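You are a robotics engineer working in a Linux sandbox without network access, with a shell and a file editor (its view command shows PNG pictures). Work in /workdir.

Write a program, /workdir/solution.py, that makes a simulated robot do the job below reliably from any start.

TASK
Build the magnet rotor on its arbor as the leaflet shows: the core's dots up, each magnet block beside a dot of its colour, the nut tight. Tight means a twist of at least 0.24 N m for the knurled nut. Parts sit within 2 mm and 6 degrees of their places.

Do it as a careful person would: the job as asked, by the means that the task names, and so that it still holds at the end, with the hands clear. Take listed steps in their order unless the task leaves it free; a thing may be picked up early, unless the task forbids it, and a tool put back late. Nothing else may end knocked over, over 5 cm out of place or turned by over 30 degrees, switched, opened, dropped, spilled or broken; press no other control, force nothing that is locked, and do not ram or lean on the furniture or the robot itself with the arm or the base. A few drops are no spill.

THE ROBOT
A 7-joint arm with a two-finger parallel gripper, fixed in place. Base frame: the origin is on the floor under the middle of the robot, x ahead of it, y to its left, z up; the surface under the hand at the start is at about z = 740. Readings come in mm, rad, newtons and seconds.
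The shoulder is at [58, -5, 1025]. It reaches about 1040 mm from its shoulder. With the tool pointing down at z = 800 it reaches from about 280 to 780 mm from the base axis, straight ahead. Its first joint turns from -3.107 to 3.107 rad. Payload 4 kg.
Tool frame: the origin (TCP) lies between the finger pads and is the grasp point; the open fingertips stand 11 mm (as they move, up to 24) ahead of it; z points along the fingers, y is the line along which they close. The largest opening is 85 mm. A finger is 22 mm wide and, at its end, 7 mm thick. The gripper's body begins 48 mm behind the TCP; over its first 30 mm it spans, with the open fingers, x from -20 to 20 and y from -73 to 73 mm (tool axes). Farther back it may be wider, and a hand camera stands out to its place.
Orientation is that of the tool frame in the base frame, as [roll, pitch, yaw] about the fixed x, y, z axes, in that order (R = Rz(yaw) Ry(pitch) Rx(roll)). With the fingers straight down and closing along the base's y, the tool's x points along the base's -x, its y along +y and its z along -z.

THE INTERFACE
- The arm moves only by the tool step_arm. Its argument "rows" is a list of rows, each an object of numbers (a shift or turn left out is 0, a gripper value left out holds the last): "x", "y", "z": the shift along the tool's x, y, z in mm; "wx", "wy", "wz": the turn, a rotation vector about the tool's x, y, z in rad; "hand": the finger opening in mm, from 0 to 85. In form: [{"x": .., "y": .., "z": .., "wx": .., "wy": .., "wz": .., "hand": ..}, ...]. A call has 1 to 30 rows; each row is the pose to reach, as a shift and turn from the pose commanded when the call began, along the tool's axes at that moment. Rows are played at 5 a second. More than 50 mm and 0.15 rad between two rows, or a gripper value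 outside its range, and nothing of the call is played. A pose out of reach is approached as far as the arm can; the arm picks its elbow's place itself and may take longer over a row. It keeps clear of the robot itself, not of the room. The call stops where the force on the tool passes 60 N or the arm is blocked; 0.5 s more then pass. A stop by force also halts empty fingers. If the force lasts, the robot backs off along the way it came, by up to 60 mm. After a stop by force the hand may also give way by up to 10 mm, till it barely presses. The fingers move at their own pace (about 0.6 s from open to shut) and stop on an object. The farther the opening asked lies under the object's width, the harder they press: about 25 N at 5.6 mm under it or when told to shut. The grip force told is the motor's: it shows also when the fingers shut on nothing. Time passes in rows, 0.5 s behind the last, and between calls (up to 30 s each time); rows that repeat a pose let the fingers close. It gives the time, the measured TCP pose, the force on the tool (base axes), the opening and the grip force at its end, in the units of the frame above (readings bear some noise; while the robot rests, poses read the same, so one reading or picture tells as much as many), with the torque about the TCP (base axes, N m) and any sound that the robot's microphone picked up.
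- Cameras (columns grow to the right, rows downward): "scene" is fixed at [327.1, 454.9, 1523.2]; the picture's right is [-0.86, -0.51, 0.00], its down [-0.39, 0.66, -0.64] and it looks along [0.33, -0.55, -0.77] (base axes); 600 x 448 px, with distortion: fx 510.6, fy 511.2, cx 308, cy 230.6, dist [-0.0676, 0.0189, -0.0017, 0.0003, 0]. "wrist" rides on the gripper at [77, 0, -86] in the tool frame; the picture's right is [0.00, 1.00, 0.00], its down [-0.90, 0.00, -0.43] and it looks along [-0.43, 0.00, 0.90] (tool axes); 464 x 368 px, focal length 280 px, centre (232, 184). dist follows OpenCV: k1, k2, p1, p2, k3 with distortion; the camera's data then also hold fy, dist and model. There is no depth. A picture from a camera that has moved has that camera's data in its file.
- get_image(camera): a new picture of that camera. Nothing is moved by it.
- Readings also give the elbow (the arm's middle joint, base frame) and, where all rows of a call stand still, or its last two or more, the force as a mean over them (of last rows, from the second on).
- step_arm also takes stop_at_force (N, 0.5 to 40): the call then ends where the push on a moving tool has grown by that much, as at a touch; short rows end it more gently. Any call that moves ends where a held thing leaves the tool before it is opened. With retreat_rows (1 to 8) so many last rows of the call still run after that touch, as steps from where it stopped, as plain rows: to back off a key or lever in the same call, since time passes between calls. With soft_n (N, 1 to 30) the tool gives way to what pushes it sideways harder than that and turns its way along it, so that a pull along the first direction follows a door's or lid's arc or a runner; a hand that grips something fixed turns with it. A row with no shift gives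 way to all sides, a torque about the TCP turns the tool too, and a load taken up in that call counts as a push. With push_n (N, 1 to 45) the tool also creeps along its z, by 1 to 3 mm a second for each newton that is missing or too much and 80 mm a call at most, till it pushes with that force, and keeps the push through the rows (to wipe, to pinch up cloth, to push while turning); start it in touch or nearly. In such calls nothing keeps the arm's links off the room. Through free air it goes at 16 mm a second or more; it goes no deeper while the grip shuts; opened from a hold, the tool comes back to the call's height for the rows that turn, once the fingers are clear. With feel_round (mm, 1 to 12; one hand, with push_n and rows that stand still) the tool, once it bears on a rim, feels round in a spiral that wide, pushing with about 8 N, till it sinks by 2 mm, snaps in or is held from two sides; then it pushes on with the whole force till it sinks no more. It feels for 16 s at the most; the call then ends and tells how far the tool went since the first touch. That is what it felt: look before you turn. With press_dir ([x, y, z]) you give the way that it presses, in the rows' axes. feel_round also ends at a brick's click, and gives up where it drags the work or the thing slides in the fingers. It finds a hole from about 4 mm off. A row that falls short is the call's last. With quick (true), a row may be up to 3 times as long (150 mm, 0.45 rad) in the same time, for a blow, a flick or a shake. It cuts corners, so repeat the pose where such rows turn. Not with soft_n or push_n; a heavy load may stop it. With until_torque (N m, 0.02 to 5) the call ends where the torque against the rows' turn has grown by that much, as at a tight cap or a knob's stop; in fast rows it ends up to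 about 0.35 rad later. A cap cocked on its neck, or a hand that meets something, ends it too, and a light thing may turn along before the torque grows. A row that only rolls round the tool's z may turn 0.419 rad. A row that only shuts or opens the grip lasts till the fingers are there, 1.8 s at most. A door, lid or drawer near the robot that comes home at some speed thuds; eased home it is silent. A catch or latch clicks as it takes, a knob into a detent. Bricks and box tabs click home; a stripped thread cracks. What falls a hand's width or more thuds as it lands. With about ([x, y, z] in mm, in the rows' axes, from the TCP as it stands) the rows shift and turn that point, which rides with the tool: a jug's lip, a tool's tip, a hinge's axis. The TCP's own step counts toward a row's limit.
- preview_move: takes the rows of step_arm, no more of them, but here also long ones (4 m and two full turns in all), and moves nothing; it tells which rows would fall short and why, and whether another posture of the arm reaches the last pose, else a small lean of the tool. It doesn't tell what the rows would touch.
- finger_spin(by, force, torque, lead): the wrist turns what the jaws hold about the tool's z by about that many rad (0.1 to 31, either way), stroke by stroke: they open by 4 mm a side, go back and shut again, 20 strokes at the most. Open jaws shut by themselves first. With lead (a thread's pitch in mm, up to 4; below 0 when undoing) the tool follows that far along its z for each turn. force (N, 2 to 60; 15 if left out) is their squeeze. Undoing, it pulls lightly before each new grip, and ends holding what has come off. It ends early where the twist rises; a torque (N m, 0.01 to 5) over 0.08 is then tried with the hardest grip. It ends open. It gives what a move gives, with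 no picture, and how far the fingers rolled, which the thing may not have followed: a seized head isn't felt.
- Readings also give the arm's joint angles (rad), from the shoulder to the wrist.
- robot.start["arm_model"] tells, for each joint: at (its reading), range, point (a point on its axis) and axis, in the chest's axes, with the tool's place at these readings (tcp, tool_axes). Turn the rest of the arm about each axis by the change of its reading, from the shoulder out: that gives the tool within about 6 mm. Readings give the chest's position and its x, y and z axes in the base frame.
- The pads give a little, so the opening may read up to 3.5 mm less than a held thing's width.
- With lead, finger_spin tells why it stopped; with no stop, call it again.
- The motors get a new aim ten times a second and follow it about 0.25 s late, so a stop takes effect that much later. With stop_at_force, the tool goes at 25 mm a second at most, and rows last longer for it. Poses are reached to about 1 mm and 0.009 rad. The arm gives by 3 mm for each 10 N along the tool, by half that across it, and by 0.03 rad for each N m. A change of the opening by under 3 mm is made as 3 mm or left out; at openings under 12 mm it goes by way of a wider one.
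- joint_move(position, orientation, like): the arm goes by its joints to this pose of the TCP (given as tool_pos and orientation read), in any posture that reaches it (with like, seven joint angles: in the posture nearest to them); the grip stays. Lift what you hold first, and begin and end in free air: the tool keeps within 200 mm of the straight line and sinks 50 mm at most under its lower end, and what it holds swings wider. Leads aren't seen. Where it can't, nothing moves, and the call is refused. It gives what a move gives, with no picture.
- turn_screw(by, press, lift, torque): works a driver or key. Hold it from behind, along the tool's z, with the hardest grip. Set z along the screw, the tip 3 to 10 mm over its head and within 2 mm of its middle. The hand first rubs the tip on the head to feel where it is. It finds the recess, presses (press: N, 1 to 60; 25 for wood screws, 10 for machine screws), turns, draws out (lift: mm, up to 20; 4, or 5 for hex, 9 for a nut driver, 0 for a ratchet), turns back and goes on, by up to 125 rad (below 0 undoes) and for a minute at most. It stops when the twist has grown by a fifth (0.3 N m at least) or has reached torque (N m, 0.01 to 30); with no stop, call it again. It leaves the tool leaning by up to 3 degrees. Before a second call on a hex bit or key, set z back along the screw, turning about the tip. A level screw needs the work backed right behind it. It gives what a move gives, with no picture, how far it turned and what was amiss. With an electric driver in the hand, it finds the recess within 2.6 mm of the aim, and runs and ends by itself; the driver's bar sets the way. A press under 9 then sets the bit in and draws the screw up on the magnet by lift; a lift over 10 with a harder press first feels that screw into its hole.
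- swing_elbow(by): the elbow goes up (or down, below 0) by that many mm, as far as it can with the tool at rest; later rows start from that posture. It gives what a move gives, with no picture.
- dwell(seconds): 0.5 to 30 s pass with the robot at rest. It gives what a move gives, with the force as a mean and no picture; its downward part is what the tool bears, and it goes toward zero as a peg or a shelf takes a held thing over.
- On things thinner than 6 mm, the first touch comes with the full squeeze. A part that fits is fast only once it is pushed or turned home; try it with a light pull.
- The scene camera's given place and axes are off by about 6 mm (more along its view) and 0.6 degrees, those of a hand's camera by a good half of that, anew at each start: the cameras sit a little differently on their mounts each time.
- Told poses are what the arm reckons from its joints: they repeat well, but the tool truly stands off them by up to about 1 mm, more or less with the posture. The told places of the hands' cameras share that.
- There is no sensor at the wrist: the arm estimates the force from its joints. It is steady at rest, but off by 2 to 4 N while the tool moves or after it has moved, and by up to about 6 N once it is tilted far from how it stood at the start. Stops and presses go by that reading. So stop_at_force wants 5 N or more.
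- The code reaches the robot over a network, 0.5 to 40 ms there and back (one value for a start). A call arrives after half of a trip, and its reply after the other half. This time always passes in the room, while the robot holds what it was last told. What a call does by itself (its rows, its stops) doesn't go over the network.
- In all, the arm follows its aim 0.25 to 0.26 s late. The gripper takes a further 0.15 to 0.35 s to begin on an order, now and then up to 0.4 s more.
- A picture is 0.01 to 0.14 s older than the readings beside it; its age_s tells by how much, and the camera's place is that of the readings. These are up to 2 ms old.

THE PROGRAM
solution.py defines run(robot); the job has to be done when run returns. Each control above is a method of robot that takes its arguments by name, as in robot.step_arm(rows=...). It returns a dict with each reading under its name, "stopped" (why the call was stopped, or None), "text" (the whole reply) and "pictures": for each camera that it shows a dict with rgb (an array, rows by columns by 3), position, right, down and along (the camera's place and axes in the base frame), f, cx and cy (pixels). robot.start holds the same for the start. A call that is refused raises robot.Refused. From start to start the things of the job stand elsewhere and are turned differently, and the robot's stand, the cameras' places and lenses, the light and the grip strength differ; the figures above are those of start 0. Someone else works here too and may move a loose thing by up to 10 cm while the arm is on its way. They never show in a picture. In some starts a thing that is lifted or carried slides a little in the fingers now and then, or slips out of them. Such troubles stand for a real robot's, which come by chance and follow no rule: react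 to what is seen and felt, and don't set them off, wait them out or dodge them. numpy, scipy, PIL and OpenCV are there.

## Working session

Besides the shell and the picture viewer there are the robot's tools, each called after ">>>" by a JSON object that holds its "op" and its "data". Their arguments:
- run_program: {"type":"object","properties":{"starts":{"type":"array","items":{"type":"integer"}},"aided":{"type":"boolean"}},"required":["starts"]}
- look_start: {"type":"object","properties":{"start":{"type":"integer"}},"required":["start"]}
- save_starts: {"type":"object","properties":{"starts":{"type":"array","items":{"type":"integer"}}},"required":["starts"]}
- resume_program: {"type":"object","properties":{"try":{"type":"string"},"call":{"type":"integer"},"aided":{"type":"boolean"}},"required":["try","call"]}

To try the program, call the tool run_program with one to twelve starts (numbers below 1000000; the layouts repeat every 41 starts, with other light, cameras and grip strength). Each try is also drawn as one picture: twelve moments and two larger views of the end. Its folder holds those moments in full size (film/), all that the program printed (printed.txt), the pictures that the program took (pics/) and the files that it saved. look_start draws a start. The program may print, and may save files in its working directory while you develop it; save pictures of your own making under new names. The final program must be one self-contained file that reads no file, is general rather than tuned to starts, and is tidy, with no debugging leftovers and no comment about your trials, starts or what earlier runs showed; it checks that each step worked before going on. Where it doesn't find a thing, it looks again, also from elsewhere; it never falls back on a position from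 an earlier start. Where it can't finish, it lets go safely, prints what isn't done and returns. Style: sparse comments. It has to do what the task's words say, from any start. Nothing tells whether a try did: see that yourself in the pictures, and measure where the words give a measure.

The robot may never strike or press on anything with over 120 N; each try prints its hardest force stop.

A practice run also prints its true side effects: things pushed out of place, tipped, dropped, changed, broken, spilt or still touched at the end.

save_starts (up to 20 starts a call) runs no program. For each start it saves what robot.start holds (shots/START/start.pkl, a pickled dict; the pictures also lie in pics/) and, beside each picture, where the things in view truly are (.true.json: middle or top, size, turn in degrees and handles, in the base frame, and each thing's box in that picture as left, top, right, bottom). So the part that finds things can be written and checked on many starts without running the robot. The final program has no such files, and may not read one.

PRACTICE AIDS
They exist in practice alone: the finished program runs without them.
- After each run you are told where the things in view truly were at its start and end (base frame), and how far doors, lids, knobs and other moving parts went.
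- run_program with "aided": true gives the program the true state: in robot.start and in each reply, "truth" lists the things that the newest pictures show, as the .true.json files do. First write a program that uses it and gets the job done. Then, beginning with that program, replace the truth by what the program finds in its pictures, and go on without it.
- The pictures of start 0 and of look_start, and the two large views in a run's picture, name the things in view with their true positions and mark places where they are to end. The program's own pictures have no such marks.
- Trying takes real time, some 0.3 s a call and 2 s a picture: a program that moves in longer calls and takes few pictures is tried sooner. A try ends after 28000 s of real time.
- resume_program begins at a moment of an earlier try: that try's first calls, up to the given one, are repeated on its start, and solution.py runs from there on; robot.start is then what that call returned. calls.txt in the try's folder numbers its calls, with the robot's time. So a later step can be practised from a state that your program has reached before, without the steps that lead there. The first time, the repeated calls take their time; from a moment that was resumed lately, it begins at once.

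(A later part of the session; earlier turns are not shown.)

```bash
cd /workdir; cat src/c_search.py src/d_eye.py
```

```text
# ---------------------------------------------------------------- finding things

Sighting = namedtuple('Sighting', 'kind pose score')


def band(step, inner, outer, size=None):
    span = both_ways(size or outer, step)
    x, y = np.meshgrid(span, span)
    return ((np.hypot(x, y) >= inner) & (np.hypot(x, y) <= outer)).astype(np.float32), np.arctan2(y, x)


def band_mean(image, valid, step, inner, outer):
    """The mean of image in a ring round each pixel, and the share of that ring that is in view."""
    kernel = band(step, inner, outer)[0]
    seen = cv2.filter2D(valid, -1, kernel / kernel.sum())
    return cv2.filter2D(image * valid, -1, kernel / kernel.sum()) / np.maximum(seen, 0.05), seen


def peaks_of(score, least, distance, most=6):
    score = np.nan_to_num(score).astype(np.float32)
    found = []
    while len(found) < most and score.max() > least:
        row, column = np.unravel_index(score.argmax(), score.shape)
        found.append((row, column, float(score[row, column])))
        cv2.circle(score, (int(column), int(row)), int(distance), -1, -1)
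    return found


def share_of(rgb, channel):
    return (rgb @ channel / (rgb.max(-1) + 12)).astype(np.float32)


def log_grey(rgb):
    return np.log(rgb.mean(-1) + 10).astype(np.float32)


def ring_map(rgb, valid, step):
    red, green, blue = np.moveaxis(rgb, -1, 0)
    brass = np.clip((np.minimum(red, 1.6 * green) - blue) / (red + 12) / 0.35, 0, 1)
    inside, seen = band_mean(brass, valid, step, 11, 25)
    return (inside - band_mean(brass, valid, step, 32, 40)[0]
            - 0.25 * band_mean(brass, valid, step, 0, 5)[0]) * (seen > 0.55), None


def core_map(rgb, valid, step):
    """The strength and turn of the pattern of alternating red and blue dots."""
    tint = share_of(rgb, np.array([1, 0, -1]))
    tint = (tint - band_mean(tint, valid, step, 0, 20)[0]) * valid
    kernel, angle = band(step, 12, 19)
    kernel /= kernel.sum()
    wave = sum(part * cv2.filter2D(tint, -1, (kernel * f(4 * angle)).astype(np.float32))
               for part, f in ((1, np.cos), (1j, np.sin)))
    power = np.sqrt(np.maximum(cv2.filter2D(tint ** 2, -1, kernel), 0))
    return 2 * np.abs(wave) / (power + 0.02), np.angle(wave) / 4 - SLOT_ANGLES[0]


def dark_map(rgb, valid, step, inside, outside):
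    grey = log_grey(rgb)
    dark, seen = band_mean(grey, valid, step, *inside)
    light, seen_around = band_mean(grey, valid, step, *outside)
    uneven = np.sqrt(np.maximum(band_mean(grey ** 2, valid, step, *outside)[0] - light ** 2, 0))
    coloured = band_mean((np.ptp(rgb, axis=-1) / (rgb.max(-1) + 30)).astype(np.float32), valid, step, *inside)[0]
    return (np.minimum(light - dark, 1.6) - uneven - 2 * np.maximum(coloured - 0.15, 0)) * (
        (seen > 0.7) & (seen_around > 0.4))


def nut_map(rgb, valid, step):
    return dark_map(rgb, valid, step, (0, 14), (23, 30)), None


def spot_parts(view, kind, centre, half=450.0, step=1.5):
    """Places where a ring, core or nut seems to stand at the level of centre."""
    finder, least, level = {'ring': (ring_map, 0.45, 7), 'core': (core_map, 0.85, 30), 'nut': (nut_map, 0.7, 7)}[kind]
    rgb, valid, points = view.from_above(centre + Z * level, half, step)
    score, turn = finder(rgb, valid, step)
    return [Sighting(kind, upright(points[row, column] + Z * (HEIGHT[kind] / 2 - level),
                                   0 if turn is None else turn[row, column]), value)
            for row, column, value in peaks_of(score, least, 40 / step)]


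def colour_mask(view, colour):
    red, green, blue = np.moveaxis(view.rgb, -1, 0)
    if colour == 'red':
        return (red - np.maximum(green, blue) > 0.33 * red + 6) & (green - blue < 0.25 * (red - blue))
    return blue - np.maximum(red, 0.9 * green) > 0.25 * blue + 6


def spot_blocks(view, colour, z):
    """Patches of this colour that have about a block's size, as places at height z."""
    mask = (colour_mask(view, colour) * view.open).astype(np.uint8)
    _, _, stats, middles = cv2.connectedComponentsWithStats(mask)
    found = []
    for area, uv in zip(stats[1:, cv2.CC_STAT_AREA], middles[1:]):
        point = view.at_height(uv, z)
        size = area * (norm(point - view.pose[:3, 3]) / view.f) ** 2
        if area >= 6 and 45 < size < 1100 and norm(point[:2]) < 1100:
            found.append(Sighting(colour, upright(point), size))
    return found


def spot_plates(view, table):
    """Likely poses of the arbor's plate, up to quarter turns, the best first."""
    step = 4.0
    rgb, valid, points = view.from_above(np.array([0, 0, table + PLATE_TOP]), 1000, step)
    score = dark_map(rgb, valid, step, (0, 52), (80, 96)) * (np.abs(norm(points[..., :2], axis=-1) - 600) < 330)
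    found = []
    for row, column, _ in peaks_of(score, 0.05, 70 / step, 8):
        frame = upright(points[row, column] - Z * PLATE_TOP)
        scale = view.f / norm(view.pose[:3, 3] - frame[:3, 3])
        frame, _ = best_pose(view, poses_near(frame, both_ways(24, 3), both_ways(24, 3), yaws=both_ways(0.78, 0.078)),
                             plate_outline, width=max(1.5, 3 * scale), full=40)
        frame, _ = fit(view, frame, plate_outline, [5, 5, 5, 0, 0, 0.1], (2 + 4 * scale, 3, 2, 1.5))
        found.append(Sighting('plate', frame, best_pose(view, [frame], plate_outline, width=1.5, full=30)[1]))
    return sorted((s for s in found if s.score > 0.3), key=lambda s: -s.score)


def spot_leaflet(view, centre):
    """The pose of the leaflet near centre and how well its white face shows there."""
    light = cv2.morphologyEx(np.log(view.rgb.min(-1) + 10), cv2.MORPH_CLOSE, np.ones((9, 9), np.uint8))
    light = cv2.GaussianBlur(light, (0, 0), 2)
    edge = leaflet_outline(None)
    points = np.stack([edge.points[::2] + side * 16 * edge.rising[::2] for side in (1, -1)])

    def best_of(frames):
        frames = frames[np.sum(frames[:, :3, :3] @ [0.88, 0, 0.47] * (view.pose[:3, 3] - frames[:, :3, 3]), 1) > 0]
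        inside, outside = [view.pixels(apply(inv(view.pose) @ frames, side)) for side in points]
        seen = sample(view.frame, inside) * sample(view.frame, outside)
        score = np.mean(seen * np.tanh((sample(light, inside) - sample(light, outside)) / 0.2), 1)
        return frames[score.argmax()], score.max()

    coarse = [best_of(poses_near(upright(centre), both_ways(500, 20), both_ways(500, 20), yaws=yaws))
              for yaws in around(48).reshape(6, 8).T]
    frame, score = max((best_of(poses_near(frame, both_ways(20, 5), both_ways(20, 5), yaws=both_ways(0.1, 0.02)))
                        for frame, _ in coarse), key=lambda found: found[1])
    return fit(view, frame, leaflet_outline, [15, 15, 4, 0, 0, 0.05], (6, 4, 3, 2))[0], score


def key_direction(views, plate):
    """The yaw of the plate's side that bears the label, toward which the key faces."""
    shaft = apply(plate, np.r_[cylinder(24, PLATE_TOP, SHOULDER), cylinder(11, SHOULDER, STUD_TOP + 2)])
    label = corners(np.linspace(37, 47, 8), np.linspace(-26, 26, 50), [PLATE_TOP])
    lettering = [[] for _ in range(4)]
    for view in views:
        free = view.open * (1 - view.shape(shaft))
        for side, angle in zip(lettering, around(4)):
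            uv = view.project(apply(plate @ upright((0, 0, 0), angle), label))
            grey = log_grey(sample(view.rgb, uv))[sample(free, uv) > 0.99]
            if len(grey) > 0.3 * len(label):
                side.append(np.percentile(grey, 92) - np.percentile(grey, 30))
    return yaw_of(plate) + around(4)[np.argmax([np.median(side or [0]) for side in lettering])]


def turn_to_keyway(view, kind, frame, held=False):
    """The part's pose turned so that x points to the keyway."""
    turns, channel = (around(240), BRASS) if kind == 'ring' else (around(4), GREY)
    frames = np.array([frame @ upright((0, 0, 0), turn) for turn in turns])
    top = HEIGHT[kind] / 2
    notch, solid = corners((8.3, 9.0), (-1.2, 0, 1.2), [top]), corners((8.3, 9.0), (-3.6, 3.6), [top])
    notch, solid = [(sample(view.rgb, view.pixels(apply(inv(view.pose) @ frames, points))) @ channel).mean(1)
                    for points in (notch, solid)]
    scores = edge_scores(view, frames, keyway(top, channel), 1.0, 60, held) + (solid - notch) / (solid.mean() + 10)
    return frames[scores.argmax()]


def measure_part(view, kind, guess):
    """The exact pose of a ring, core or nut that stands about at guess, or None."""
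    shape = {'ring': plain_ring_outline, 'core': core_face, 'nut': nut_outline}[kind]
    frame, _ = best_pose(view, poses_near(guess, both_ways(5, 1), both_ways(5, 1)), shape, width=2)
    frame, share = fit(view, frame, shape, [3, 3, 0.5, 0.003, 0.003, 0.1 * (kind == 'core')])
    if kind != 'nut':
        frame, share = fit(view, turn_to_keyway(view, kind, frame), OUTLINES[kind],
                           [1, 1, 0.5, 0.003, 0.003, 0.05], (2, 1.5, 1.5))
    return frame if share > 0.55 else None


def measure_block(view, colour, guess, lowest, turn=None):
    """The exact pose of a block that stands about at guess and is seen down to lowest, or None."""
    scale = view.f / norm(view.pose[:3, 3] - guess[:3, 3])
    rough = [best_pose(view, poses_near(guess, both_ways(3.5, 0.7), both_ways(3.5, 0.7), yaws=[yaw]),
                       lambda eye: block_outline(eye, TINT[colour], lowest), width=max(1.2, 0.7 * scale), full=50)
             for yaw in ([0] if turn else around(48)[:24])]
    frame, score = max(rough, key=lambda found: found[1])
    frame, share = fit(view, frame, lambda eye: block_outline(eye, ANY, lowest),
                       [2, 2, 0.2, 0.004, 0.004, turn or 0.1], (2.5, 2, 1.5, 1.5))
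    return frame if share > 0.55 and score > 0.4 else None


def measure_on_shaft(view, kind, plate):
    """The pose of a ring, core or nut that sits on the arbor at any height, or None."""
    shape = {'ring': plain_ring_outline, 'core': core_face, 'nut': nut_outline}[kind]
    heights = np.arange(SHOULDER + HEIGHT[kind] / 2 - 2, STUD_TOP + HEIGHT[kind] / 2 + 2, 0.7)
    yaws = both_ways(np.pi / 4, 0.05) if kind == 'core' else [0]
    frame, _ = best_pose(view, poses_near(plate, zs=heights, yaws=yaws), shape, width=1.5)
    frame, share = fit(view, frame, shape, [0.3, 0.3, 2, 0.01, 0.01, 0.05 * (kind == 'core')], (3, 2, 1.5, 1.5))
    return frame if share > 0.55 else None


def slot_pose(core, slot):
    """The pose of a block that sits in this slot."""
    return core @ upright(SLOT_RADIUS * spokes(SLOT_ANGLES[slot]), SLOT_ANGLES[slot])


def block_level(view, core, slot):
    """How far the block in this slot stands above the core's face; None if the slot is empty."""
    frames = poses_near(slot_pose(core, slot) @ upright(BLOCK[2] * Z), zs=np.arange(-1, 30, 0.5))
    tint = TINT[slot_colour(slot)]
    inside = corners((-1.2, 0, 1.2), np.linspace(-5, 5, 5), [0])
    filled = share_of(sample(view.rgb, view.pixels(apply(inv(view.pose) @ frames, inside))), tint).mean(1) > 0.2
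    scores = edge_scores(view, frames, rectangle(2.1, 6.6, (4, 8), 1, -1, tint), 1.0, 60) * filled
    return float(frames[scores.argmax(), 2, 3] - core[2, 3] - BLOCK[2]) if scores.max() > 0.25 else None


def measure_held(view, kind, grip):
    """The pose in the tool's frame of a part that was gripped at grip and may have slid, or None."""
    shape = OUTLINES[kind] if kind in RADIUS else lambda eye: block_outline(eye, TINT[kind])
    spread = [1.5, 0.3, 1.5, 0.006, 0.01, 0.03] if kind in RADIUS else [0.6, 0.2, 0.1, 0.006, 0.015, 0.01]
    frame, share = fit(view, view.tool @ grip, shape, spread, (4, 2.5, 1.5, 1.5), view.tool[:3, :3], held=True)
    return inv(view.tool) @ frame if share > 0.55 else None


def measure_leaflet(views, guess):
    step, _ = adjust(lambda x: [(view, inv(view.pose) @ nudged(guess, x), leaflet_outline, False) for view in views],
                     [12, 12, 1e-3, 1e-4, 1e-4, 0.04], (16, 10, 6, 3, 2))
    return nudged(guess, step)


# ---------------------------------------------------------------- the hand's camera

MOUNT = pose([77, 0, -86], rotation(-0.445 * Y) @ rotation(np.pi / 2 * Z))
MOUNT_SPREAD = np.array([3, 3, 5, 0.008, 0.008, 0.008])


def finger_bodies(gap):
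    """Corners of convex bodies that hold the fingers and the palm, in the tool's frame."""
    tip, half = fingertip(gap) - 3, gap / 2
    bodies = [corners((-20, 28), (-45, 45), (-85, -64))]
    for s in (1, -1):
        bodies += [corners((-11, 11), (s * half, s * (half + 8)), (tip, tip - 37)),
                   np.r_[corners((-13, 13), (s * (half + 2), s * (half + 14)), [tip - 22]),
                         corners((-19, 19), (s * 8, s * 76), [-70])]]
    return bodies


def rough_mount(view, gap):
    """The camera's place on the hand, as the open finger pads show it."""
    span = both_ways(12, 1.0)
    tool, _ = best_pose(view, poses_near(view.pose @ inv(MOUNT), span, span, span), lambda eye: pad_outline(gap),
                        held=True)
    return inv(tool) @ view.pose


def calibrate(views, gap, plate):
    """Finds how the camera sits on the hand, and the arbor's pose, from views of plate and finger pads."""
    def sightings(x):
        to_camera = inv(nudged(MOUNT, x[:6], MOUNT[:3, :3]))
        return ([(view, to_camera @ inv(view.tool) @ nudged(plate, x[6:]), plate_outline, False) for view in views]
                + [(view, to_camera, lambda eye: pad_outline(gap), True) for view in views[:2]])

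    start = np.r_[(inv(MOUNT) @ inv(views[0].tool) @ views[0].pose)[:3, 3], np.zeros(9)]
    x, shares = adjust(sightings, np.r_[MOUNT_SPREAD, 10, 10, 3, 0.002, 0.002, 0.05], (5, 4, 3, 2, 1.5, 1.5), start)
    return nudged(MOUNT, x[:6], MOUNT[:3, :3]), nudged(plate, x[6:]), shares[:len(views)]


class Eye:
    def __init__(self):
        self.mount, self.biases = MOUNT, []

    def view(self, picture, tool, gap):
        # The camera's told axes are finer than the tool's, but off by a constant turn.
        view = View(picture)
        hand = view.pose @ inv(MOUNT)
        self.biases.append(rotation_vector(hand @ inv(tool)))
        view.tool = pose(tool[:3, 3], rotation(-np.mean(self.biases, 0)) @ hand[:3, :3])
        view.pose = view.tool @ self.mount
        for body in finger_bodies(gap):
            view.cover(apply(view.tool, body), 3)
        return view
```

```bash
cd /workdir; cat src/e_arm.py src/f_reach.py src/g_bench.py
```

```text
# ---------------------------------------------------------------- the arm

DOWN = np.diag([1.0, -1.0, -1.0])
SCATTER = np.diag([0.25, 0.25, 0.5, 0.003, 0.003, 0.003]) ** 2


def straight(start, end, stride, turn=0.13):
    step = offset(start, end)
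    count = int(max(norm(step[:3]) / stride, norm(step[3:]) / turn)) + 1
    return [nudged(start, step * (k + 1) / count) for k in range(count)]


class Arm:
    """Plays tool poses and keeps an estimate of the commanded pose, to which all rows refer."""

    def __init__(self, robot):
        self.robot = robot
        self.restart(robot.start)

    def read(self, reply):
        self.gap, self.stopped, self.roll = reply['finger_gap'], reply['stopped'], reply['joint angles'][6]
        self.tool = pose(reply['tool_pos'], Rotation.from_euler('xyz', reply['orientation']).as_matrix())

    def restart(self, reply):
        self.read(reply)
        self.aim, self.doubt = self.tool, 4 * SCATTER

    def follow(self, target):
        lever = np.eye(6)
        lever[:3, 3:] = np.cross(np.eye(3), self.aim[:3, 3] - target[:3, 3])
        doubt = lever @ self.doubt @ lever.T + SCATTER / 50
        gain = doubt @ inv(doubt + SCATTER)
        self.aim, self.doubt = nudged(target, gain @ offset(target, self.tool)), doubt - gain @ doubt

    def play(self, frames, hand=None, **options):
        """Moves through the poses; True if the tool got to the last one."""
        for first in range(0, len(frames), 20):
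            batch = list(frames[first:first + 20])
            rows = []
            for frame in batch + batch[-1:]:
                step = offset(np.eye(4), inv(self.aim) @ frame)
                rows.append(dict(zip(('x', 'y', 'z', 'wx', 'wy', 'wz'), map(float, step))))
                if hand is not None:
                    rows[-1]['hand'] = float(hand)
            reply = self.robot.step_arm(rows=rows, **options)
            self.read(reply)
            miss = offset(batch[-1], self.tool)
            if self.stopped or norm(miss[:3]) > 5 or norm(miss[3:]) > 0.04:
                self.restart(reply)
                return False
            self.follow(batch[-1])
        return True

    def move(self, target, stride=30, hand=None):
        return self.play(straight(self.aim, target, stride), hand)

    def feel(self, target, stride, force):
        """Moves straight toward target until something pushes back; gives the distance left."""
        way = unit(target[:3, 3] - self.aim[:3, 3])
        self.play(straight(self.aim, target, stride), stop_at_force=force)
        return float((target[:3, 3] - self.tool[:3, 3]) @ way)

    def set_hand(self, opening):
        self.read(self.robot.step_arm(rows=[{'hand': float(opening)}]))


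# ---------------------------------------------------------------- where the hand can go

ROLL_LIMIT = 2.4
TRAVEL_HEIGHT = 52.0


def tool_pose(position, yaw, lean=(0, 0, 0)):
    """A tool that points down, with its camera toward yaw, then leant by a rotation vector."""
    return pose(position, rotation(lean) @ rotation(Z * yaw) @ DOWN)


def hand_spheres(gap):
    tip, half = fingertip(gap), gap / 2
    spheres = [(85, 0, -98, 27), (-48, 0, -130, 28), (62, 28, -160, 28), (62, -28, -160, 28), (0, 0, -90, 40)]
    spheres += [(0, 0, z, 48) for z in (-140, -195, -250)]
    for s in (1, -1):
        spheres += [(x, s * (half + 3.6), tip - back, 3.6) for x in (-7.4, 0, 7.4) for back in (3.6, 13)]
        spheres += [(x, s * (half + 8), tip - 27, 8) for x in (-5, 5)]
        spheres += [(0, s * (half + 13), tip - 44, 15), (0, s * (0.4 * half + 36), -58, 22)]
    return np.array(spheres, float)


def solid(points):
    return np.unique(ConvexHull(points).equations.round(5), axis=0)


def distance_to(solids, points):
    return np.min([(points @ planes[:, :3].T + planes[:, 3]).max(-1) for planes in solids], 0)


class Reach:
    """The arm with its elbow up."""

    def __init__(self, start):
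        model = start['arm_model']
        base, shoulder, _, elbow, _, wrist, _ = np.array(model['point'])
        self.shoulder = np.add(start['chest position'], [base[0], base[1], shoulder[2]])
        self.upper, self.fore, self.hand = norm(np.diff([shoulder, elbow, wrist, model['tcp']], axis=0), axis=1)

    def bearing(self, point):
        return heading(point[:2] - self.shoulder[:2])

    def posture(self, frames):
        """For each tool pose: whether it is in easy reach, the wrist's roll, and points along the arm."""
        axis, side = frames[:, :3, 2], frames[:, :3, 0]
        wrist = frames[:, :3, 3] - self.hand * axis
        span = norm(wrist - self.shoulder, axis=1, keepdims=True)
        ahead = (wrist - self.shoulder) / span
        along = (self.upper ** 2 - self.fore ** 2 + span ** 2) / (2 * span)
        elbow = self.shoulder + along * ahead + np.sqrt(np.maximum(self.upper ** 2 - along ** 2, 0)) * unit(
            Z - ahead * ahead[:, 2:])
        forearm = unit(wrist - elbow)
        bend = np.arccos(np.clip(np.sum(forearm * axis, 1), -1, 1))
        roll = np.arctan2(np.sum(np.cross(side, forearm) * axis, 1), np.sum(side * forearm, 1))
        fine = ((span[:, 0] > 290) & (span[:, 0] < self.upper + self.fore - 15) & (bend > 0.2) & (bend < 1.92))
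        links = [self.shoulder + share * (elbow - self.shoulder) for share in (0.5, 0.67, 0.83)]
        links += [elbow + share * (wrist - elbow) for share in np.linspace(0, 1, 6)]
        return fine, roll, np.stack(links, 1)

    def leant(self, frame, pivot=None):
        """The pose leant outward about pivot, just enough to be in reach."""
        pivot = frame[:3, 3] if pivot is None else pivot
        axis = np.cross(spokes(self.bearing(pivot)), Z)
        frames = np.array([pose(pivot, axis * lean) @ shifted(frame, -pivot) for lean in np.arange(0, 1, 0.025)])
        return frames[self.posture(frames)[0].argmax()]

    def split(self, frame, roll=0.0):
        """Position, lean and yaw of a tool pose; the yaw is wound as near as can be to this wrist roll."""
        up = -frame[:3, 2]
        lean = unit(np.cross(Z, up)) * np.arccos(np.clip(up[2], -1, 1))
        near = self.bearing(frame[:3, 3]) + roll
        return np.r_[frame[:3, 3], lean, near + wrap(yaw_of(rotation(-lean) @ frame[:3, :3]) - near)]

    def through(self, stations, stride):
        """Tool poses along stations given as split() gives them."""
        frames = []
        for a, b in zip(stations, stations[1:]):
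            size = max(norm((b - a)[:3]) / stride, (norm((b - a)[3:6]) + abs(b[6] - a[6])) / 0.13)
            if size > 0.01:
                frames += [tool_pose(p[:3], p[6], p[3:6]) for p in np.linspace(a, b, int(size) + 2)[1:]]
        return frames


# ---------------------------------------------------------------- what stands on the bench

class Thing:
    """A loose part; it is sure once the hand's camera has measured it."""

    def __init__(self, kind, frame, sure=True):
        self.kind, self.pose, self.sure = kind, frame, sure


class Bench:
    def __init__(self, start):
        self.reach = Reach(start)
        self.plate = self.leaflet = None
        self.things, self.pockets = [], []

    @property
    def table(self):
        return TABLE_GUESS if self.plate is None else self.plate[2, 3]

    def on_arbor(self, height):
        return self.plate @ upright(Z * height)

    def arbor_bodies(self):
        if self.plate is None:
            return []
        return [apply(self.plate, corners((-56, 56), (-56, 56), (0, PLATE_TOP + 6))),
                apply(self.plate, np.r_[cylinder(30, 0, KEY_TOP + 5), cylinder(16, 0, STUD_TOP + 2)])]

    def leaflet_bodies(self):
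        return [] if self.leaflet is None else [apply(self.leaflet, LEAFLET)]

    def tray_bodies(self):
        rim = corners((-27, 27), (-34, 34), np.array([0, TRAY_TOP]) - TRAY_FLOOR - BLOCK[2])
        return [np.concatenate([apply(pocket, rim) for pocket in self.pockets])] if self.pockets else []

    def solids(self, skip=None, arbor=True):
        bodies = [apply(thing.pose, hull_of(thing.kind)) for thing in self.things if thing.sure and thing is not skip]
        bodies += self.leaflet_bodies() + self.tray_bodies() + self.arbor_bodies() * arbor
        return [solid(body) for body in bodies] or [np.array([[0, 0, 1, -self.table]])]

    def clearance(self, frames, gap, solids, load=()):
        """For each tool pose, how far hand, arm and load stay from the solids."""
        spheres = np.r_[hand_spheres(gap), np.c_[np.reshape(load, (-1, 3)), np.zeros(len(load))]]
        links = self.reach.posture(frames)[2]
        centres = np.concatenate([apply(frames, spheres[:, :3]), links], 1)
        radii = np.r_[spheres[:, 3], np.full(links.shape[1], 50)]
        over_table = np.where(radii > 10, centres[..., 2] - self.table, np.inf)
        return (np.minimum(distance_to(solids, centres), over_table) - radii).min(1)

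    def strain(self, frames, gap, solids, load=(), rises=(0,)):
        """A cost for each tool pose, also when raised; infinite where it is out of reach or touches something."""
        cost = np.zeros(len(frames))
        for rise in rises:
            raised = pose(Z * rise) @ frames
            fine, roll, _ = self.reach.posture(raised)
            fine &= np.abs(roll) < ROLL_LIMIT
            room = np.zeros(len(frames))
            room[fine] = self.clearance(raised[fine], gap, solids, load)
            cost = np.maximum(cost, np.where(room > 2, np.maximum(25 - room, 0) ** 2 / 40 + (roll / 2) ** 4, np.inf))
        return cost

    def lookout(self, point, distance, gap, yaw, spread=np.pi):
        """A free pose, with about this yaw, from which the hand points at point."""
        solids = self.solids()
        turns = both_ways(spread, 0.25)
        for extra in (0, 40, 100, 180):
            frames = np.array([self.reach.leant(tool_pose(point + Z * (distance + extra), yaw + turn), point)
                               for turn in turns])
            cost = 3 * self.strain(frames, gap, solids) + np.abs(turns)
            if cost.min() < 12:
                return frames[cost.argmin()]
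        raise Trouble('there is no free place to look from')

    def route(self, start, end, roll, gap, load=()):
        """Tool poses from start to end: straight up, across as low as is safe, and straight down."""
        reach, solids = self.reach, self.solids()
        first, last = reach.split(start, roll), reach.split(end)
        span = norm((last - first)[:2])
        if span < 8 and norm((last - first)[3:]) < 0.15:
            return straight(start, end, 30)
        lowest = np.r_[np.reshape(load, (-1, 3)), [[0, 0, fingertip(gap) + 3]]][:, 2].max()
        floor = self.table + TRAVEL_HEIGHT + lowest

        def station(values, z):
            frame = reach.leant(tool_pose([*values[:2], z], values[6], values[3:6]))
            return reach.split(frame, values[6] - reach.bearing(values))

        best, best_room = None, 4
        detours = [np.zeros(3)] + list(130 * spokes(around(6)))
        for detour, climb, share in itertools.product(detours, (0, 30, 60, 100, 150, 220, 300),
                                                      (max(1 - 135 / max(span, 1), 0), 0.5)):
            low = max(floor + climb, first[2])
            high = max(low, last[2])
            via = first + (last - first) * share
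            via[:3] += detour
            across = [station(first, low), station(via, low), station(via, high), station(last, high)]
            frames = np.array([tool_pose(across[0][:3], across[0][6], across[0][3:6])] + reach.through(across, 15))
            room = self.clearance(frames, gap, solids, load)
            wanted = min(15, room[0] - 2 if low == first[2] else 15, room[-1] - 2 if high == last[2] else 15)
            if room.min() > best_room or room.min() >= max(wanted, 2):
                best, best_room = [first, *across, last], room.min()
                if best_room >= wanted:
                    break
        if best is None:
            raise Trouble('there is no free way for the hand')
        return reach.through(best[:2], 15) + reach.through(best[1:], 30 if len(load) else 42)

    def free_places(self):
        """Places on the table, among the things that are known to stand on it, and the room round each."""
        feet = self.arbor_bodies() + self.leaflet_bodies() + self.tray_bodies()
        feet = np.concatenate(feet + [apply(thing.pose, hull_of(thing.kind)) for thing in self.things if thing.sure])
        places = self.plate[:3, 3] + corners(both_ways(300, 20), both_ways(300, 20), [0])
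        border = ConvexHull(feet[:, :2]).equations
        outside = (places[:, :2] @ border[:, :2].T + border[:, 2]).max(1)
        room = np.minimum(distance_to(self.solids(), places + 2 * Z), 70) - np.maximum(outside, 0)
        return places[(room > 35) & (outside < 30)], room[(room > 35) & (outside < 30)]

    def hide_fixtures(self, view):
        for body in self.arbor_bodies() + self.leaflet_bodies():
            view.cover(body)

    def block_in(self, view, colour, place):
        """The pose of a block that stands about at place, in the tray or on the table, or None."""
        for pocket in self.pockets:
            if apart(pocket, place) < 6:
                return measure_block(view, colour, pocket, TRAY_TOP - TRAY_FLOOR - BLOCK[2] + 3, turn=0.002)
        level = self.table + BLOCK[2] + (0 if self.pockets else TRAY_FLOOR)
        return measure_block(view, colour, upright([*place[:2, 3], level]), -2)

    def note(self, view):
        """Brings the list of loose things up to date with what this view shows; gives those in it."""
        self.hide_fixtures(view)
        centre = view.at_height(view.centre, self.table)
        half = min(1.3 * norm(centre - view.pose[:3, 3]), 420)
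        seen = [Thing(kind, measure_part(view, kind, spot.pose))
                for kind in RADIUS for spot in spot_parts(view, kind, centre, half)]
        seen = [thing for thing in seen if thing.pose is not None]
        gone = [old for old in self.things if view.sees(apply(old.pose, 1.3 * hull_of(old.kind))).all()]
        for thing in seen + [old for old in self.things if old.kind == 'core' and old not in gone]:
            view.cover(apply(thing.pose, hull_of(thing.kind)))
        seen += [Thing(colour, self.block_in(view, colour, spot.pose))
                 for colour in COLOURS for spot in spot_blocks(view, colour, self.table + 22)]
        seen = [thing for thing in seen if thing.pose is not None]
        self.things = seen + [old for old in self.things if old not in gone and not any(
            new.kind == old.kind and apart(new.pose, old.pose) < 0.8 * WIDTH[old.kind] for new in seen)]
        return seen

    def note_tray(self):
        """Takes the rows of standing blocks for the tray's pockets."""
        blocks = [thing for thing in self.things if thing.sure and thing.kind in COLOURS]
        pairs = [(a, b) for a, b in itertools.combinations(blocks, 2)
                 if a.kind == b.kind and 30 < apart(a.pose, b.pose) < 200]
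        ways = np.array([np.exp(2j * heading((a.pose - b.pose)[:, 3])) for a, b in pairs])
        alike = max((np.abs(ways - way) < 0.08 for way in ways), key=np.sum, default=ways)
        if alike.sum() >= 4:
            for block in blocks:
                if any(block in pair for pair in itertools.compress(pairs, alike)):
                    block.pose = upright(block.pose[:3, 3], np.angle(ways[alike].sum()) / 2 + np.pi / 2)
                    self.pockets.append(block.pose)

    def hint(self, view):
        """Adds the places where the scene camera seems to show loose parts."""
        self.hide_fixtures(view)
        spots = [spot for kind in RADIUS for spot in spot_parts(view, kind, self.plate[:3, 3], 600)[:3]]
        spots += [spot for colour in COLOURS for spot in spot_blocks(view, colour, self.table + 20)
                  if all(apart(spot.pose, other.pose) > 35 for other in spots if other.kind == 'core')]
        self.things += [Thing(spot.kind, spot.pose, False) for spot in spots
                        if apart(spot.pose, self.plate) < 600 and not any(
                            thing.kind == spot.kind and apart(thing.pose, spot.pose) < 25 for thing in self.things)]
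```

```bash
cd /workdir; cat src/h_job.py
```

```text
# ---------------------------------------------------------------- handling the parts

STEPS = ([('ring', SHOULDER + 4), ('core', CORE_TOP - 15)] + [('red', CORE_TOP - 15)] * 4
         + [('blue', CORE_TOP - 15)] * 4 + [('ring', CORE_TOP + 4), ('nut', CORE_TOP + 14)])
NAMES = {'ring': 'end ring', 'core': 'core', 'nut': 'nut', 'red': 'red block', 'blue': 'blue block'}


def opening_for(kind):
    return WIDTH[kind] + (12 if kind in COLOURS else 16)


def grasp_of(thing, yaw, pitch):
    """The tool pose that takes an upright part; the pitch is about the line along which the fingers close."""
    turn = rotation(Z * yaw) @ DOWN @ rotation(Y * pitch)
    slope = turn[2, 0]
    pad = np.array([np.clip(-35 * slope, -7, 7) * (thing.kind in RADIUS), 0, fingertip(WIDTH[thing.kind])])
    above_foot = {'ring': 2, 'nut': 2, 'core': 12}.get(thing.kind, 20.5) + (11 - abs(pad[0])) * abs(slope)
    return pose(thing.pose[:3, 3] + Z * (above_foot - HEIGHT[thing.kind] / 2) - turn @ pad, turn)


class Job:
    def __init__(self, robot):
        self.robot, self.arm, self.eye, self.bench = robot, Arm(robot), Eye(), Bench(robot.start)
        self.held = self.grip = self.core = None
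        self.scene_shift = np.zeros(3)
        self.filled = set()

    # -- moving and looking

    def load(self):
        return apply(self.grip, hull_of(self.held)) if self.held else ()

    def check_hold(self):
        if self.held and abs(self.arm.gap - WIDTH[self.held]) > 4.5:
            kind, self.held = self.held, None
            self.bench.things.append(Thing(kind, upright([*self.arm.tool[:2, 3], self.bench.table]), False))
            raise Trouble(f'the {NAMES[kind]} left the fingers')

    def expect(self, arrived):
        self.check_hold()
        if not arrived:
            raise Trouble(f'the arm did not get there ({self.arm.stopped or "out of reach"})')

    def move(self, target, stride=30):
        self.expect(self.arm.move(target, stride))

    def travel(self, target, hand=None):
        arm = self.arm
        frames = self.bench.route(arm.aim, target, arm.roll, max(arm.gap, hand or 0), self.load())
        self.expect(arm.play(frames, hand))

    def rise(self, height):
        """Draws the hand straight up till its fingertips and load are this far above the table."""
        lowest = apply(self.arm.aim, np.r_[np.reshape(self.load(), (-1, 3)), [Z * fingertip(self.arm.gap)]])[:, 2].min()
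        if lowest < self.bench.table + height - 2:
            self.move(self.bench.reach.leant(shifted(self.arm.aim, Z * (self.bench.table + height - lowest))), 10)

    def look(self):
        picture = self.robot.get_image(camera='wrist')['pictures']['wrist']
        view = self.eye.view(picture, self.arm.tool, self.arm.gap)
        if self.held:
            view.cover(apply(view.tool, self.load()))
        return view

    def look_at(self, point, distance, yaw=None, hand=None):
        yaw = yaw_of(self.arm.aim) if yaw is None else yaw
        self.travel(self.bench.lookout(point, distance, max(self.arm.gap, hand or 0), yaw), hand)
        return self.look()

    def scene(self):
        view = View(self.robot.get_image(camera='scene')['pictures']['scene'])
        view.pose = shifted(view.pose, self.scene_shift)
        return view

    # -- finding the arbor and the parts

    def stand_ready(self, bearing):
        """Brings the arm, high above the table, into its elbow-up posture with the wrist unwound."""
        level = self.bench.table + 390
        self.move(shifted(self.arm.aim, Z * max(level - self.arm.aim[2, 3], 2)))
        place = [*(self.bench.reach.shoulder + 430 * spokes(bearing))[:2], level]
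        self.arm.restart(self.robot.joint_move(position=[float(v) for v in place], orientation=[np.pi, 0.0, bearing],
                                               like=[bearing, 0.4, 0.0, 1.2, 0.0, 1.5, 0.0]))

    def find_arbor(self):
        """Gives the rough pose of the arbor's plate as the hand's camera sees it."""
        bench = self.bench
        scene = View(self.robot.start['pictures']['scene'])
        spots = spot_plates(scene, bench.table)[:4]
        for spot in spots:
            leaflet, score = spot_leaflet(scene, spot.pose[:3, 3])
            bench.leaflet = leaflet if score > 0.6 else None
            self.stand_ready(bench.reach.bearing(spot.pose[:3, 3]))
            found = spot_plates(self.look_at(spot.pose[:3, 3], 230, hand=85), bench.table)
            if found and found[0].score > 0.6:
                if apart(found[0].pose, spot.pose) < 50:
                    self.scene_shift = found[0].pose[:3, 3] - spot.pose[:3, 3]
                return found[0].pose
        raise Trouble('the arbor was not found')

    def survey(self):
        bench, arm, eye = self.bench, self.arm, self.eye
        eye.mount = rough_mount(eye.view(self.robot.start['pictures']['wrist'], arm.tool, arm.gap), arm.gap)
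        bench.plate = self.find_arbor()
        if bench.leaflet is not None:
            bench.leaflet = shifted(bench.leaflet, self.scene_shift)
        centre, ahead = bench.plate[:3, 3], bench.reach.bearing(bench.plate[:3, 3])
        views = [self.look_at(centre + aside * spokes(ahead + turn + np.pi / 2), distance, ahead + turn)
                 for turn, distance, aside in ((-2.1, 220, 0), (-0.9, 150, 30), (0.6, 150, -30), (2.1, 220, 0))]
        eye.mount, plate, shares = calibrate(views, arm.gap, bench.plate)
        if np.median(shares) < 0.6:
            raise Trouble('the arbor could not be measured')
        for view in views:
            view.pose = view.tool @ eye.mount
        bench.plate = upright(plate[:3, 3], key_direction(views, plate))
        if bench.leaflet is not None:
            bench.leaflet = measure_leaflet(views, upright([*bench.leaflet[:2, 3], bench.table], yaw_of(bench.leaflet)))
        for view in views:
            bench.note(view)
        bench.hint(self.scene())
        blocks = [thing.pose[:3, 3] for thing in bench.things if thing.kind in COLOURS]
        if blocks:
            bench.note(self.look_at(np.median(blocks, 0), 120, ahead))
            bench.note_tray()

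    def sweep(self, kind):
        """Looks over the bench round the arbor till a part of this kind shows."""
        centre = self.bench.plate[:3, 3]
        for radius, count in ((170, 5), (360, 9)):
            for point in centre + radius * spokes(around(count)):
                try:
                    view = self.look_at(point, 230, self.bench.reach.bearing(point), 85)
                except Trouble:
                    continue
                if any(thing.kind == kind for thing in self.bench.note(view)):
                    return

    def find(self, kind):
        """A loose part of this kind that the hand's camera has measured."""
        bench = self.bench
        for search in (lambda: None, lambda: bench.hint(self.scene()), lambda: self.sweep(kind)):
            search()
            while True:
                known = [thing for thing in bench.things if thing.kind == kind]
                if not known:
                    break
                thing = min(known, key=lambda t: (not t.sure, apart(t.pose, bench.plate)))
                if thing.sure:
                    return thing
                bench.things.remove(thing)
                try:
                    bench.note(self.look_at(thing.pose[:3, 3], 150, hand=85))
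                except Trouble:
                    continue
        raise Trouble(f'no {NAMES[kind]} was found')

    # -- picking up and setting down

    def goals(self, kind, height):
        """The poses in which a part of this kind can go into the rotor."""
        if kind in COLOURS:
            return np.array([slot_pose(self.core, slot) @ upright((0, 0, 0), turn) for slot in range(8)
                             if slot_colour(slot) == kind and slot not in self.filled for turn in around(2)])
        return poses_near(self.bench.on_arbor(height), yaws=around(12) if kind == 'nut' else [0])

    def plan_grasp(self, thing, goals):
        """The best grasp, and whether it leads to a goal without setting the part down on the way."""
        bench, kind = self.bench, thing.kind
        yaws = yaw_of(thing.pose) + around(2 if kind in COLOURS else 36)
        options = corners(yaws, both_ways(0.8, 0.04))
        grasps = np.array([grasp_of(thing, *option) for option in options])
        cost = bench.strain(grasps, opening_for(kind), bench.solids(thing), rises=(0, 18, 36))
        cost += 20 * np.abs(options[:, 1]) + (kind == 'ring') * 2 * np.abs(np.sin(options[:, 0] - yaws[0]))
        direct = np.full(len(grasps), np.inf)
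        solids = bench.solids(thing, arbor=False)
        for k in np.flatnonzero(np.isfinite(cost) & (np.abs(options[:, 1]) < (0.21 if kind in COLOURS else 0.01))):
            places = goals @ inv(thing.pose) @ grasps[k]
            direct[k] = cost[k] + bench.strain(places, opening_for(kind), solids, rises=(0, 65)).min()
        if np.isfinite(direct.min()):
            return grasps[direct.argmin()], True
        if np.isfinite(cost.min()):
            return grasps[cost.argmin()], False
        bench.things.remove(thing)
        raise Trouble(f'the fingers cannot get at the {NAMES[kind]}')

    def measure(self, view, thing):
        """The thing's pose if the view shows it about where it was, or None."""
        if thing.kind in COLOURS:
            return self.bench.block_in(view, thing.kind, thing.pose)
        return measure_part(view, thing.kind, thing.pose)

    def pick(self, kind, goals):
        """Takes a part; tells whether this grasp leads to a goal."""
        bench, arm = self.bench, self.arm
        for _ in range(5):
            thing = self.find(kind)
            grasp, direct = self.plan_grasp(thing, goals)
            above = shifted(grasp, Z * max(30, bench.table + TRAVEL_HEIGHT + 27 - grasp[2, 3]))
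            self.travel(bench.reach.leant(above), opening_for(kind))
            view = self.look()
            frame = self.measure(view, thing)
            if frame is not None:
                break
            bench.things.remove(thing)
            bench.note(self.look_at(thing.pose[:3, 3], 170, hand=85))
        else:
            raise Trouble(f'the {NAMES[kind]} was not where it had been seen')
        turn = wrap(2 * (yaw_of(frame) - yaw_of(thing.pose))) / 2 * (kind in COLOURS)
        grasp = upright(frame[:3, 3], turn) @ shifted(grasp, -thing.pose[:3, 3])
        thing.pose = frame
        self.move(shifted(grasp, Z * (32 if kind == 'core' else 24)))
        if arm.feel(grasp, 5, 9) > 1.5:
            thing.sure = False
            raise Trouble(f'the fingers met something beside the {NAMES[kind]}')
        view = self.look()
        frame = self.measure(view, thing)
        if frame is None or apart(frame, thing.pose) > 3:
            thing.sure = False
            raise Trouble(f'the {NAMES[kind]} has been moved')
        arm.set_hand(0)
        bench.things.remove(thing)
        self.held, self.grip = kind, inv(arm.tool) @ frame
        self.grip[1, 3] = 0
        self.check_hold()
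        self.move(shifted(arm.aim, Z * 16), 5)
        return direct

    def release(self, opening):
        self.arm.set_hand(opening)
        self.held = None

    def set_down(self):
        """Stands the held part on a free place from which it can be taken with the hand upright."""
        bench, arm, kind = self.bench, self.arm, self.held
        places, room = bench.free_places()
        level = np.array([tool_pose(place + Z * 75, bench.reach.bearing(place)) for place in places])
        order = np.argsort(norm(places - arm.tool[:3, 3], axis=1) / 10 - room + 1e4 * ~bench.reach.posture(level)[0])
        goals = np.array([upright(place + Z * HEIGHT[kind] / 2, yaw) for place in places[order[:30]]
                          for yaw in around(16)])
        tools = goals @ inv(self.grip)
        cost = bench.strain(tools, opening_for(kind), bench.solids(), self.load(), (0, 60)) + np.arange(len(goals)) / 100
        if not np.isfinite(cost.min()):
            raise Trouble(f'there is no place to set the {NAMES[kind]} down')
        goal, tool = goals[cost.argmin()], tools[cost.argmin()]
        self.travel(shifted(tool, Z * 20))
        if arm.feel(shifted(tool, -Z * 8), 2, 6) < 1:
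            self.check_hold()
            raise Trouble('there is no table under the hand')
        self.release(opening_for(kind))
        bench.things.append(Thing(kind, goal))
        self.rise(TRAVEL_HEIGHT)

    def fetch(self, kind, goals):
        for _ in range(4):
            if self.pick(kind, goals):
                return
            self.set_down()
        raise Trouble(f'the {NAMES[kind]} cannot be brought to the arbor')

    # -- building

    def best_goal(self, goals):
        tools = goals @ inv(self.grip)
        cost = self.bench.strain(tools, opening_for(self.held), self.bench.solids(arbor=False), rises=(0, 40))
        return int(cost.argmin())

    def measure_grip(self, view):
        grip = measure_held(view, self.held, self.grip)
        if grip is None:
            raise Trouble(f'the {NAMES[self.held]} has slid in the fingers')
        return grip

    def slide_on(self, goal):
        """Lowers the held ring or core over the shaft and its key, down to goal."""
        kind, arm = self.held, self.arm
        over = self.bench.table + STUD_TOP + HEIGHT[kind] / 2 - goal[2, 3]
        self.travel(shifted(goal @ inv(self.grip), Z * (over + 12)))
        for twist in (0, 0.035, -0.035, 0.07, -0.07):
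            seat = goal @ upright((0, 0, 0), twist) @ inv(self.measure_grip(self.look()))
            self.move(shifted(seat, Z * (over + 4)))
            left = arm.feel(shifted(seat, -Z * 4), 3, 11) - 4
            self.check_hold()
            if left < 2.2:
                self.release(opening_for(kind))
                return
            self.move(shifted(seat, Z * (over + 12)), 6)
        raise Trouble(f'the {NAMES[kind]} does not go over the key')

    def look_at_rotor(self):
        self.rise(STUD_TOP + 12)
        view = self.look_at(self.bench.on_arbor(CORE_TOP)[:3, 3] - 12 * self.arm.aim[:3, 0], 85)
        view.cover(apply(self.bench.plate, cylinder(7, CORE_TOP + 20, STUD_TOP)), 1)
        return view

    def measure_core(self, view):
        view.cover(apply(self.bench.plate, cylinder(7.5, CORE_TOP, STUD_TOP)), 1)
        core, share = fit(view, self.core, lambda eye: core_face(eye, self.filled),
                          [0.5, 0.5, 0.05, 0, 0, 0.03], (3, 2, 1.5, 1.5))
        if share < 0.5:
            raise Trouble('the core could not be measured')
        return core

    def insert_block(self, goals):
        kind, arm = self.held, self.arm
        goal = goals[self.best_goal(goals)]
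        slot = min(range(8), key=lambda k: apart(slot_pose(self.core, k), goal))
        within = inv(self.core) @ goal
        entry = shifted(goal @ inv(self.grip), Z * HEIGHT[kind])
        over = shifted(entry, Z * 38 - 6 * entry[:3, 0] - (goal - self.core)[:3, 3])
        for _ in range(3):
            self.travel(over)
            view = self.look()
            grip, self.core = self.measure_grip(view), self.measure_core(view)
            goal = self.core @ within
            foot = apply(goal, BLOCK[2] * Z)
            entry = goal @ inv(self.grip)
            entry = shifted(entry, foot - apply(entry @ grip, -BLOCK[2] * Z))
            self.expect(arm.play(straight(arm.aim, shifted(entry, Z * 26), 15)
                                 + straight(shifted(entry, Z * 26), shifted(entry, Z * 4), 6)))
            depth = 17 - arm.feel(shifted(entry, -Z * 17), 2, 9)
            self.check_hold()
            if depth < 7:
                arm.restart(self.robot.step_arm(rows=[{}] * 3, push_n=9, feel_round=3))
                self.check_hold()
                depth = entry[2, 3] - arm.tool[2, 3]
            if depth > 7:
                self.release(WIDTH[kind] + 8)
                return
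            self.rise(STUD_TOP + 8)
        raise Trouble(f'the {NAMES[kind]} does not go into its slot')

    def screw_on(self, goals):
        arm = self.arm
        goal = goals[self.best_goal(goals)]
        over = self.bench.table + STUD_TOP + HEIGHT['nut'] / 2 - goal[2, 3]
        self.travel(shifted(goal @ inv(self.grip), Z * (over + 14)))
        self.grip = self.measure_grip(self.look())
        seat = tool_pose((0, 0, 0), yaw_of(arm.aim))
        seat = shifted(seat, goal[:3, 3] - apply(seat, self.grip[:3, 3]))
        self.move(shifted(seat, Z * (over + 4)))
        arm.feel(seat, 1.5, 7)
        self.check_hold()
        self.held = None
        for _ in range(7):
            arm.restart(self.robot.finger_spin(by=25, force=15, torque=NUT_TORQUE, lead=NUT_PITCH))
            if arm.stopped:
                return
        raise Trouble('the nut does not get tight')

    def is_in(self, kind, height):
        """Looks whether the rotor has got this part."""
        view = self.look_at_rotor()
        if kind in COLOURS:
            self.core = self.measure_core(view)
            levels = {slot: block_level(view, self.core, slot) for slot in range(8)
                      if slot_colour(slot) == kind and slot not in self.filled}
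            flush = {slot for slot, level in levels.items() if level is not None and level < 1.8}
            self.filled |= flush
            return bool(flush)
        frame = measure_on_shaft(view, kind, self.bench.plate)
        if frame is None or abs(frame[2, 3] - self.bench.table - height) > 1.8:
            return False
        if kind == 'core':
            self.core = upright(frame[:3, 3], yaw_of(frame))
        return True

    def build(self, kind, height):
        problem = None
        for _ in range(5):
            try:
                goals = self.goals(kind, height)
                self.fetch(kind, goals)
                if kind in COLOURS:
                    self.insert_block(goals)
                elif kind == 'nut':
                    self.screw_on(goals)
                else:
                    self.slide_on(goals[0])
                problem = f'the {NAMES[kind]} does not sit in its place'
            except Trouble as trouble:
                problem = trouble
                self.let_go()
            if self.is_in(kind, height):
                return
        raise Trouble(problem)

    def let_go(self):
        """Leaves the hand empty and above the things."""
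        near_arbor = self.bench.plate is not None and apart(self.arm.tool, self.bench.plate) < 70
        if not self.held and self.arm.gap < 8:
            self.arm.set_hand(20)
        self.rise(STUD_TOP + 12 if near_arbor else TRAVEL_HEIGHT)
        if self.held:
            self.set_down()


def run(robot):
    job, steps = Job(robot), list(STEPS)
    try:
        job.survey()
        while steps:
            job.build(*steps[0])
            steps.pop(0)
        print('The rotor is built and its nut is tight.')
    except (Trouble, robot.Refused) as trouble:
        print(f'Stopped: {trouble}. Not done: {", ".join(NAMES[kind] for kind, _ in steps)}.')
```

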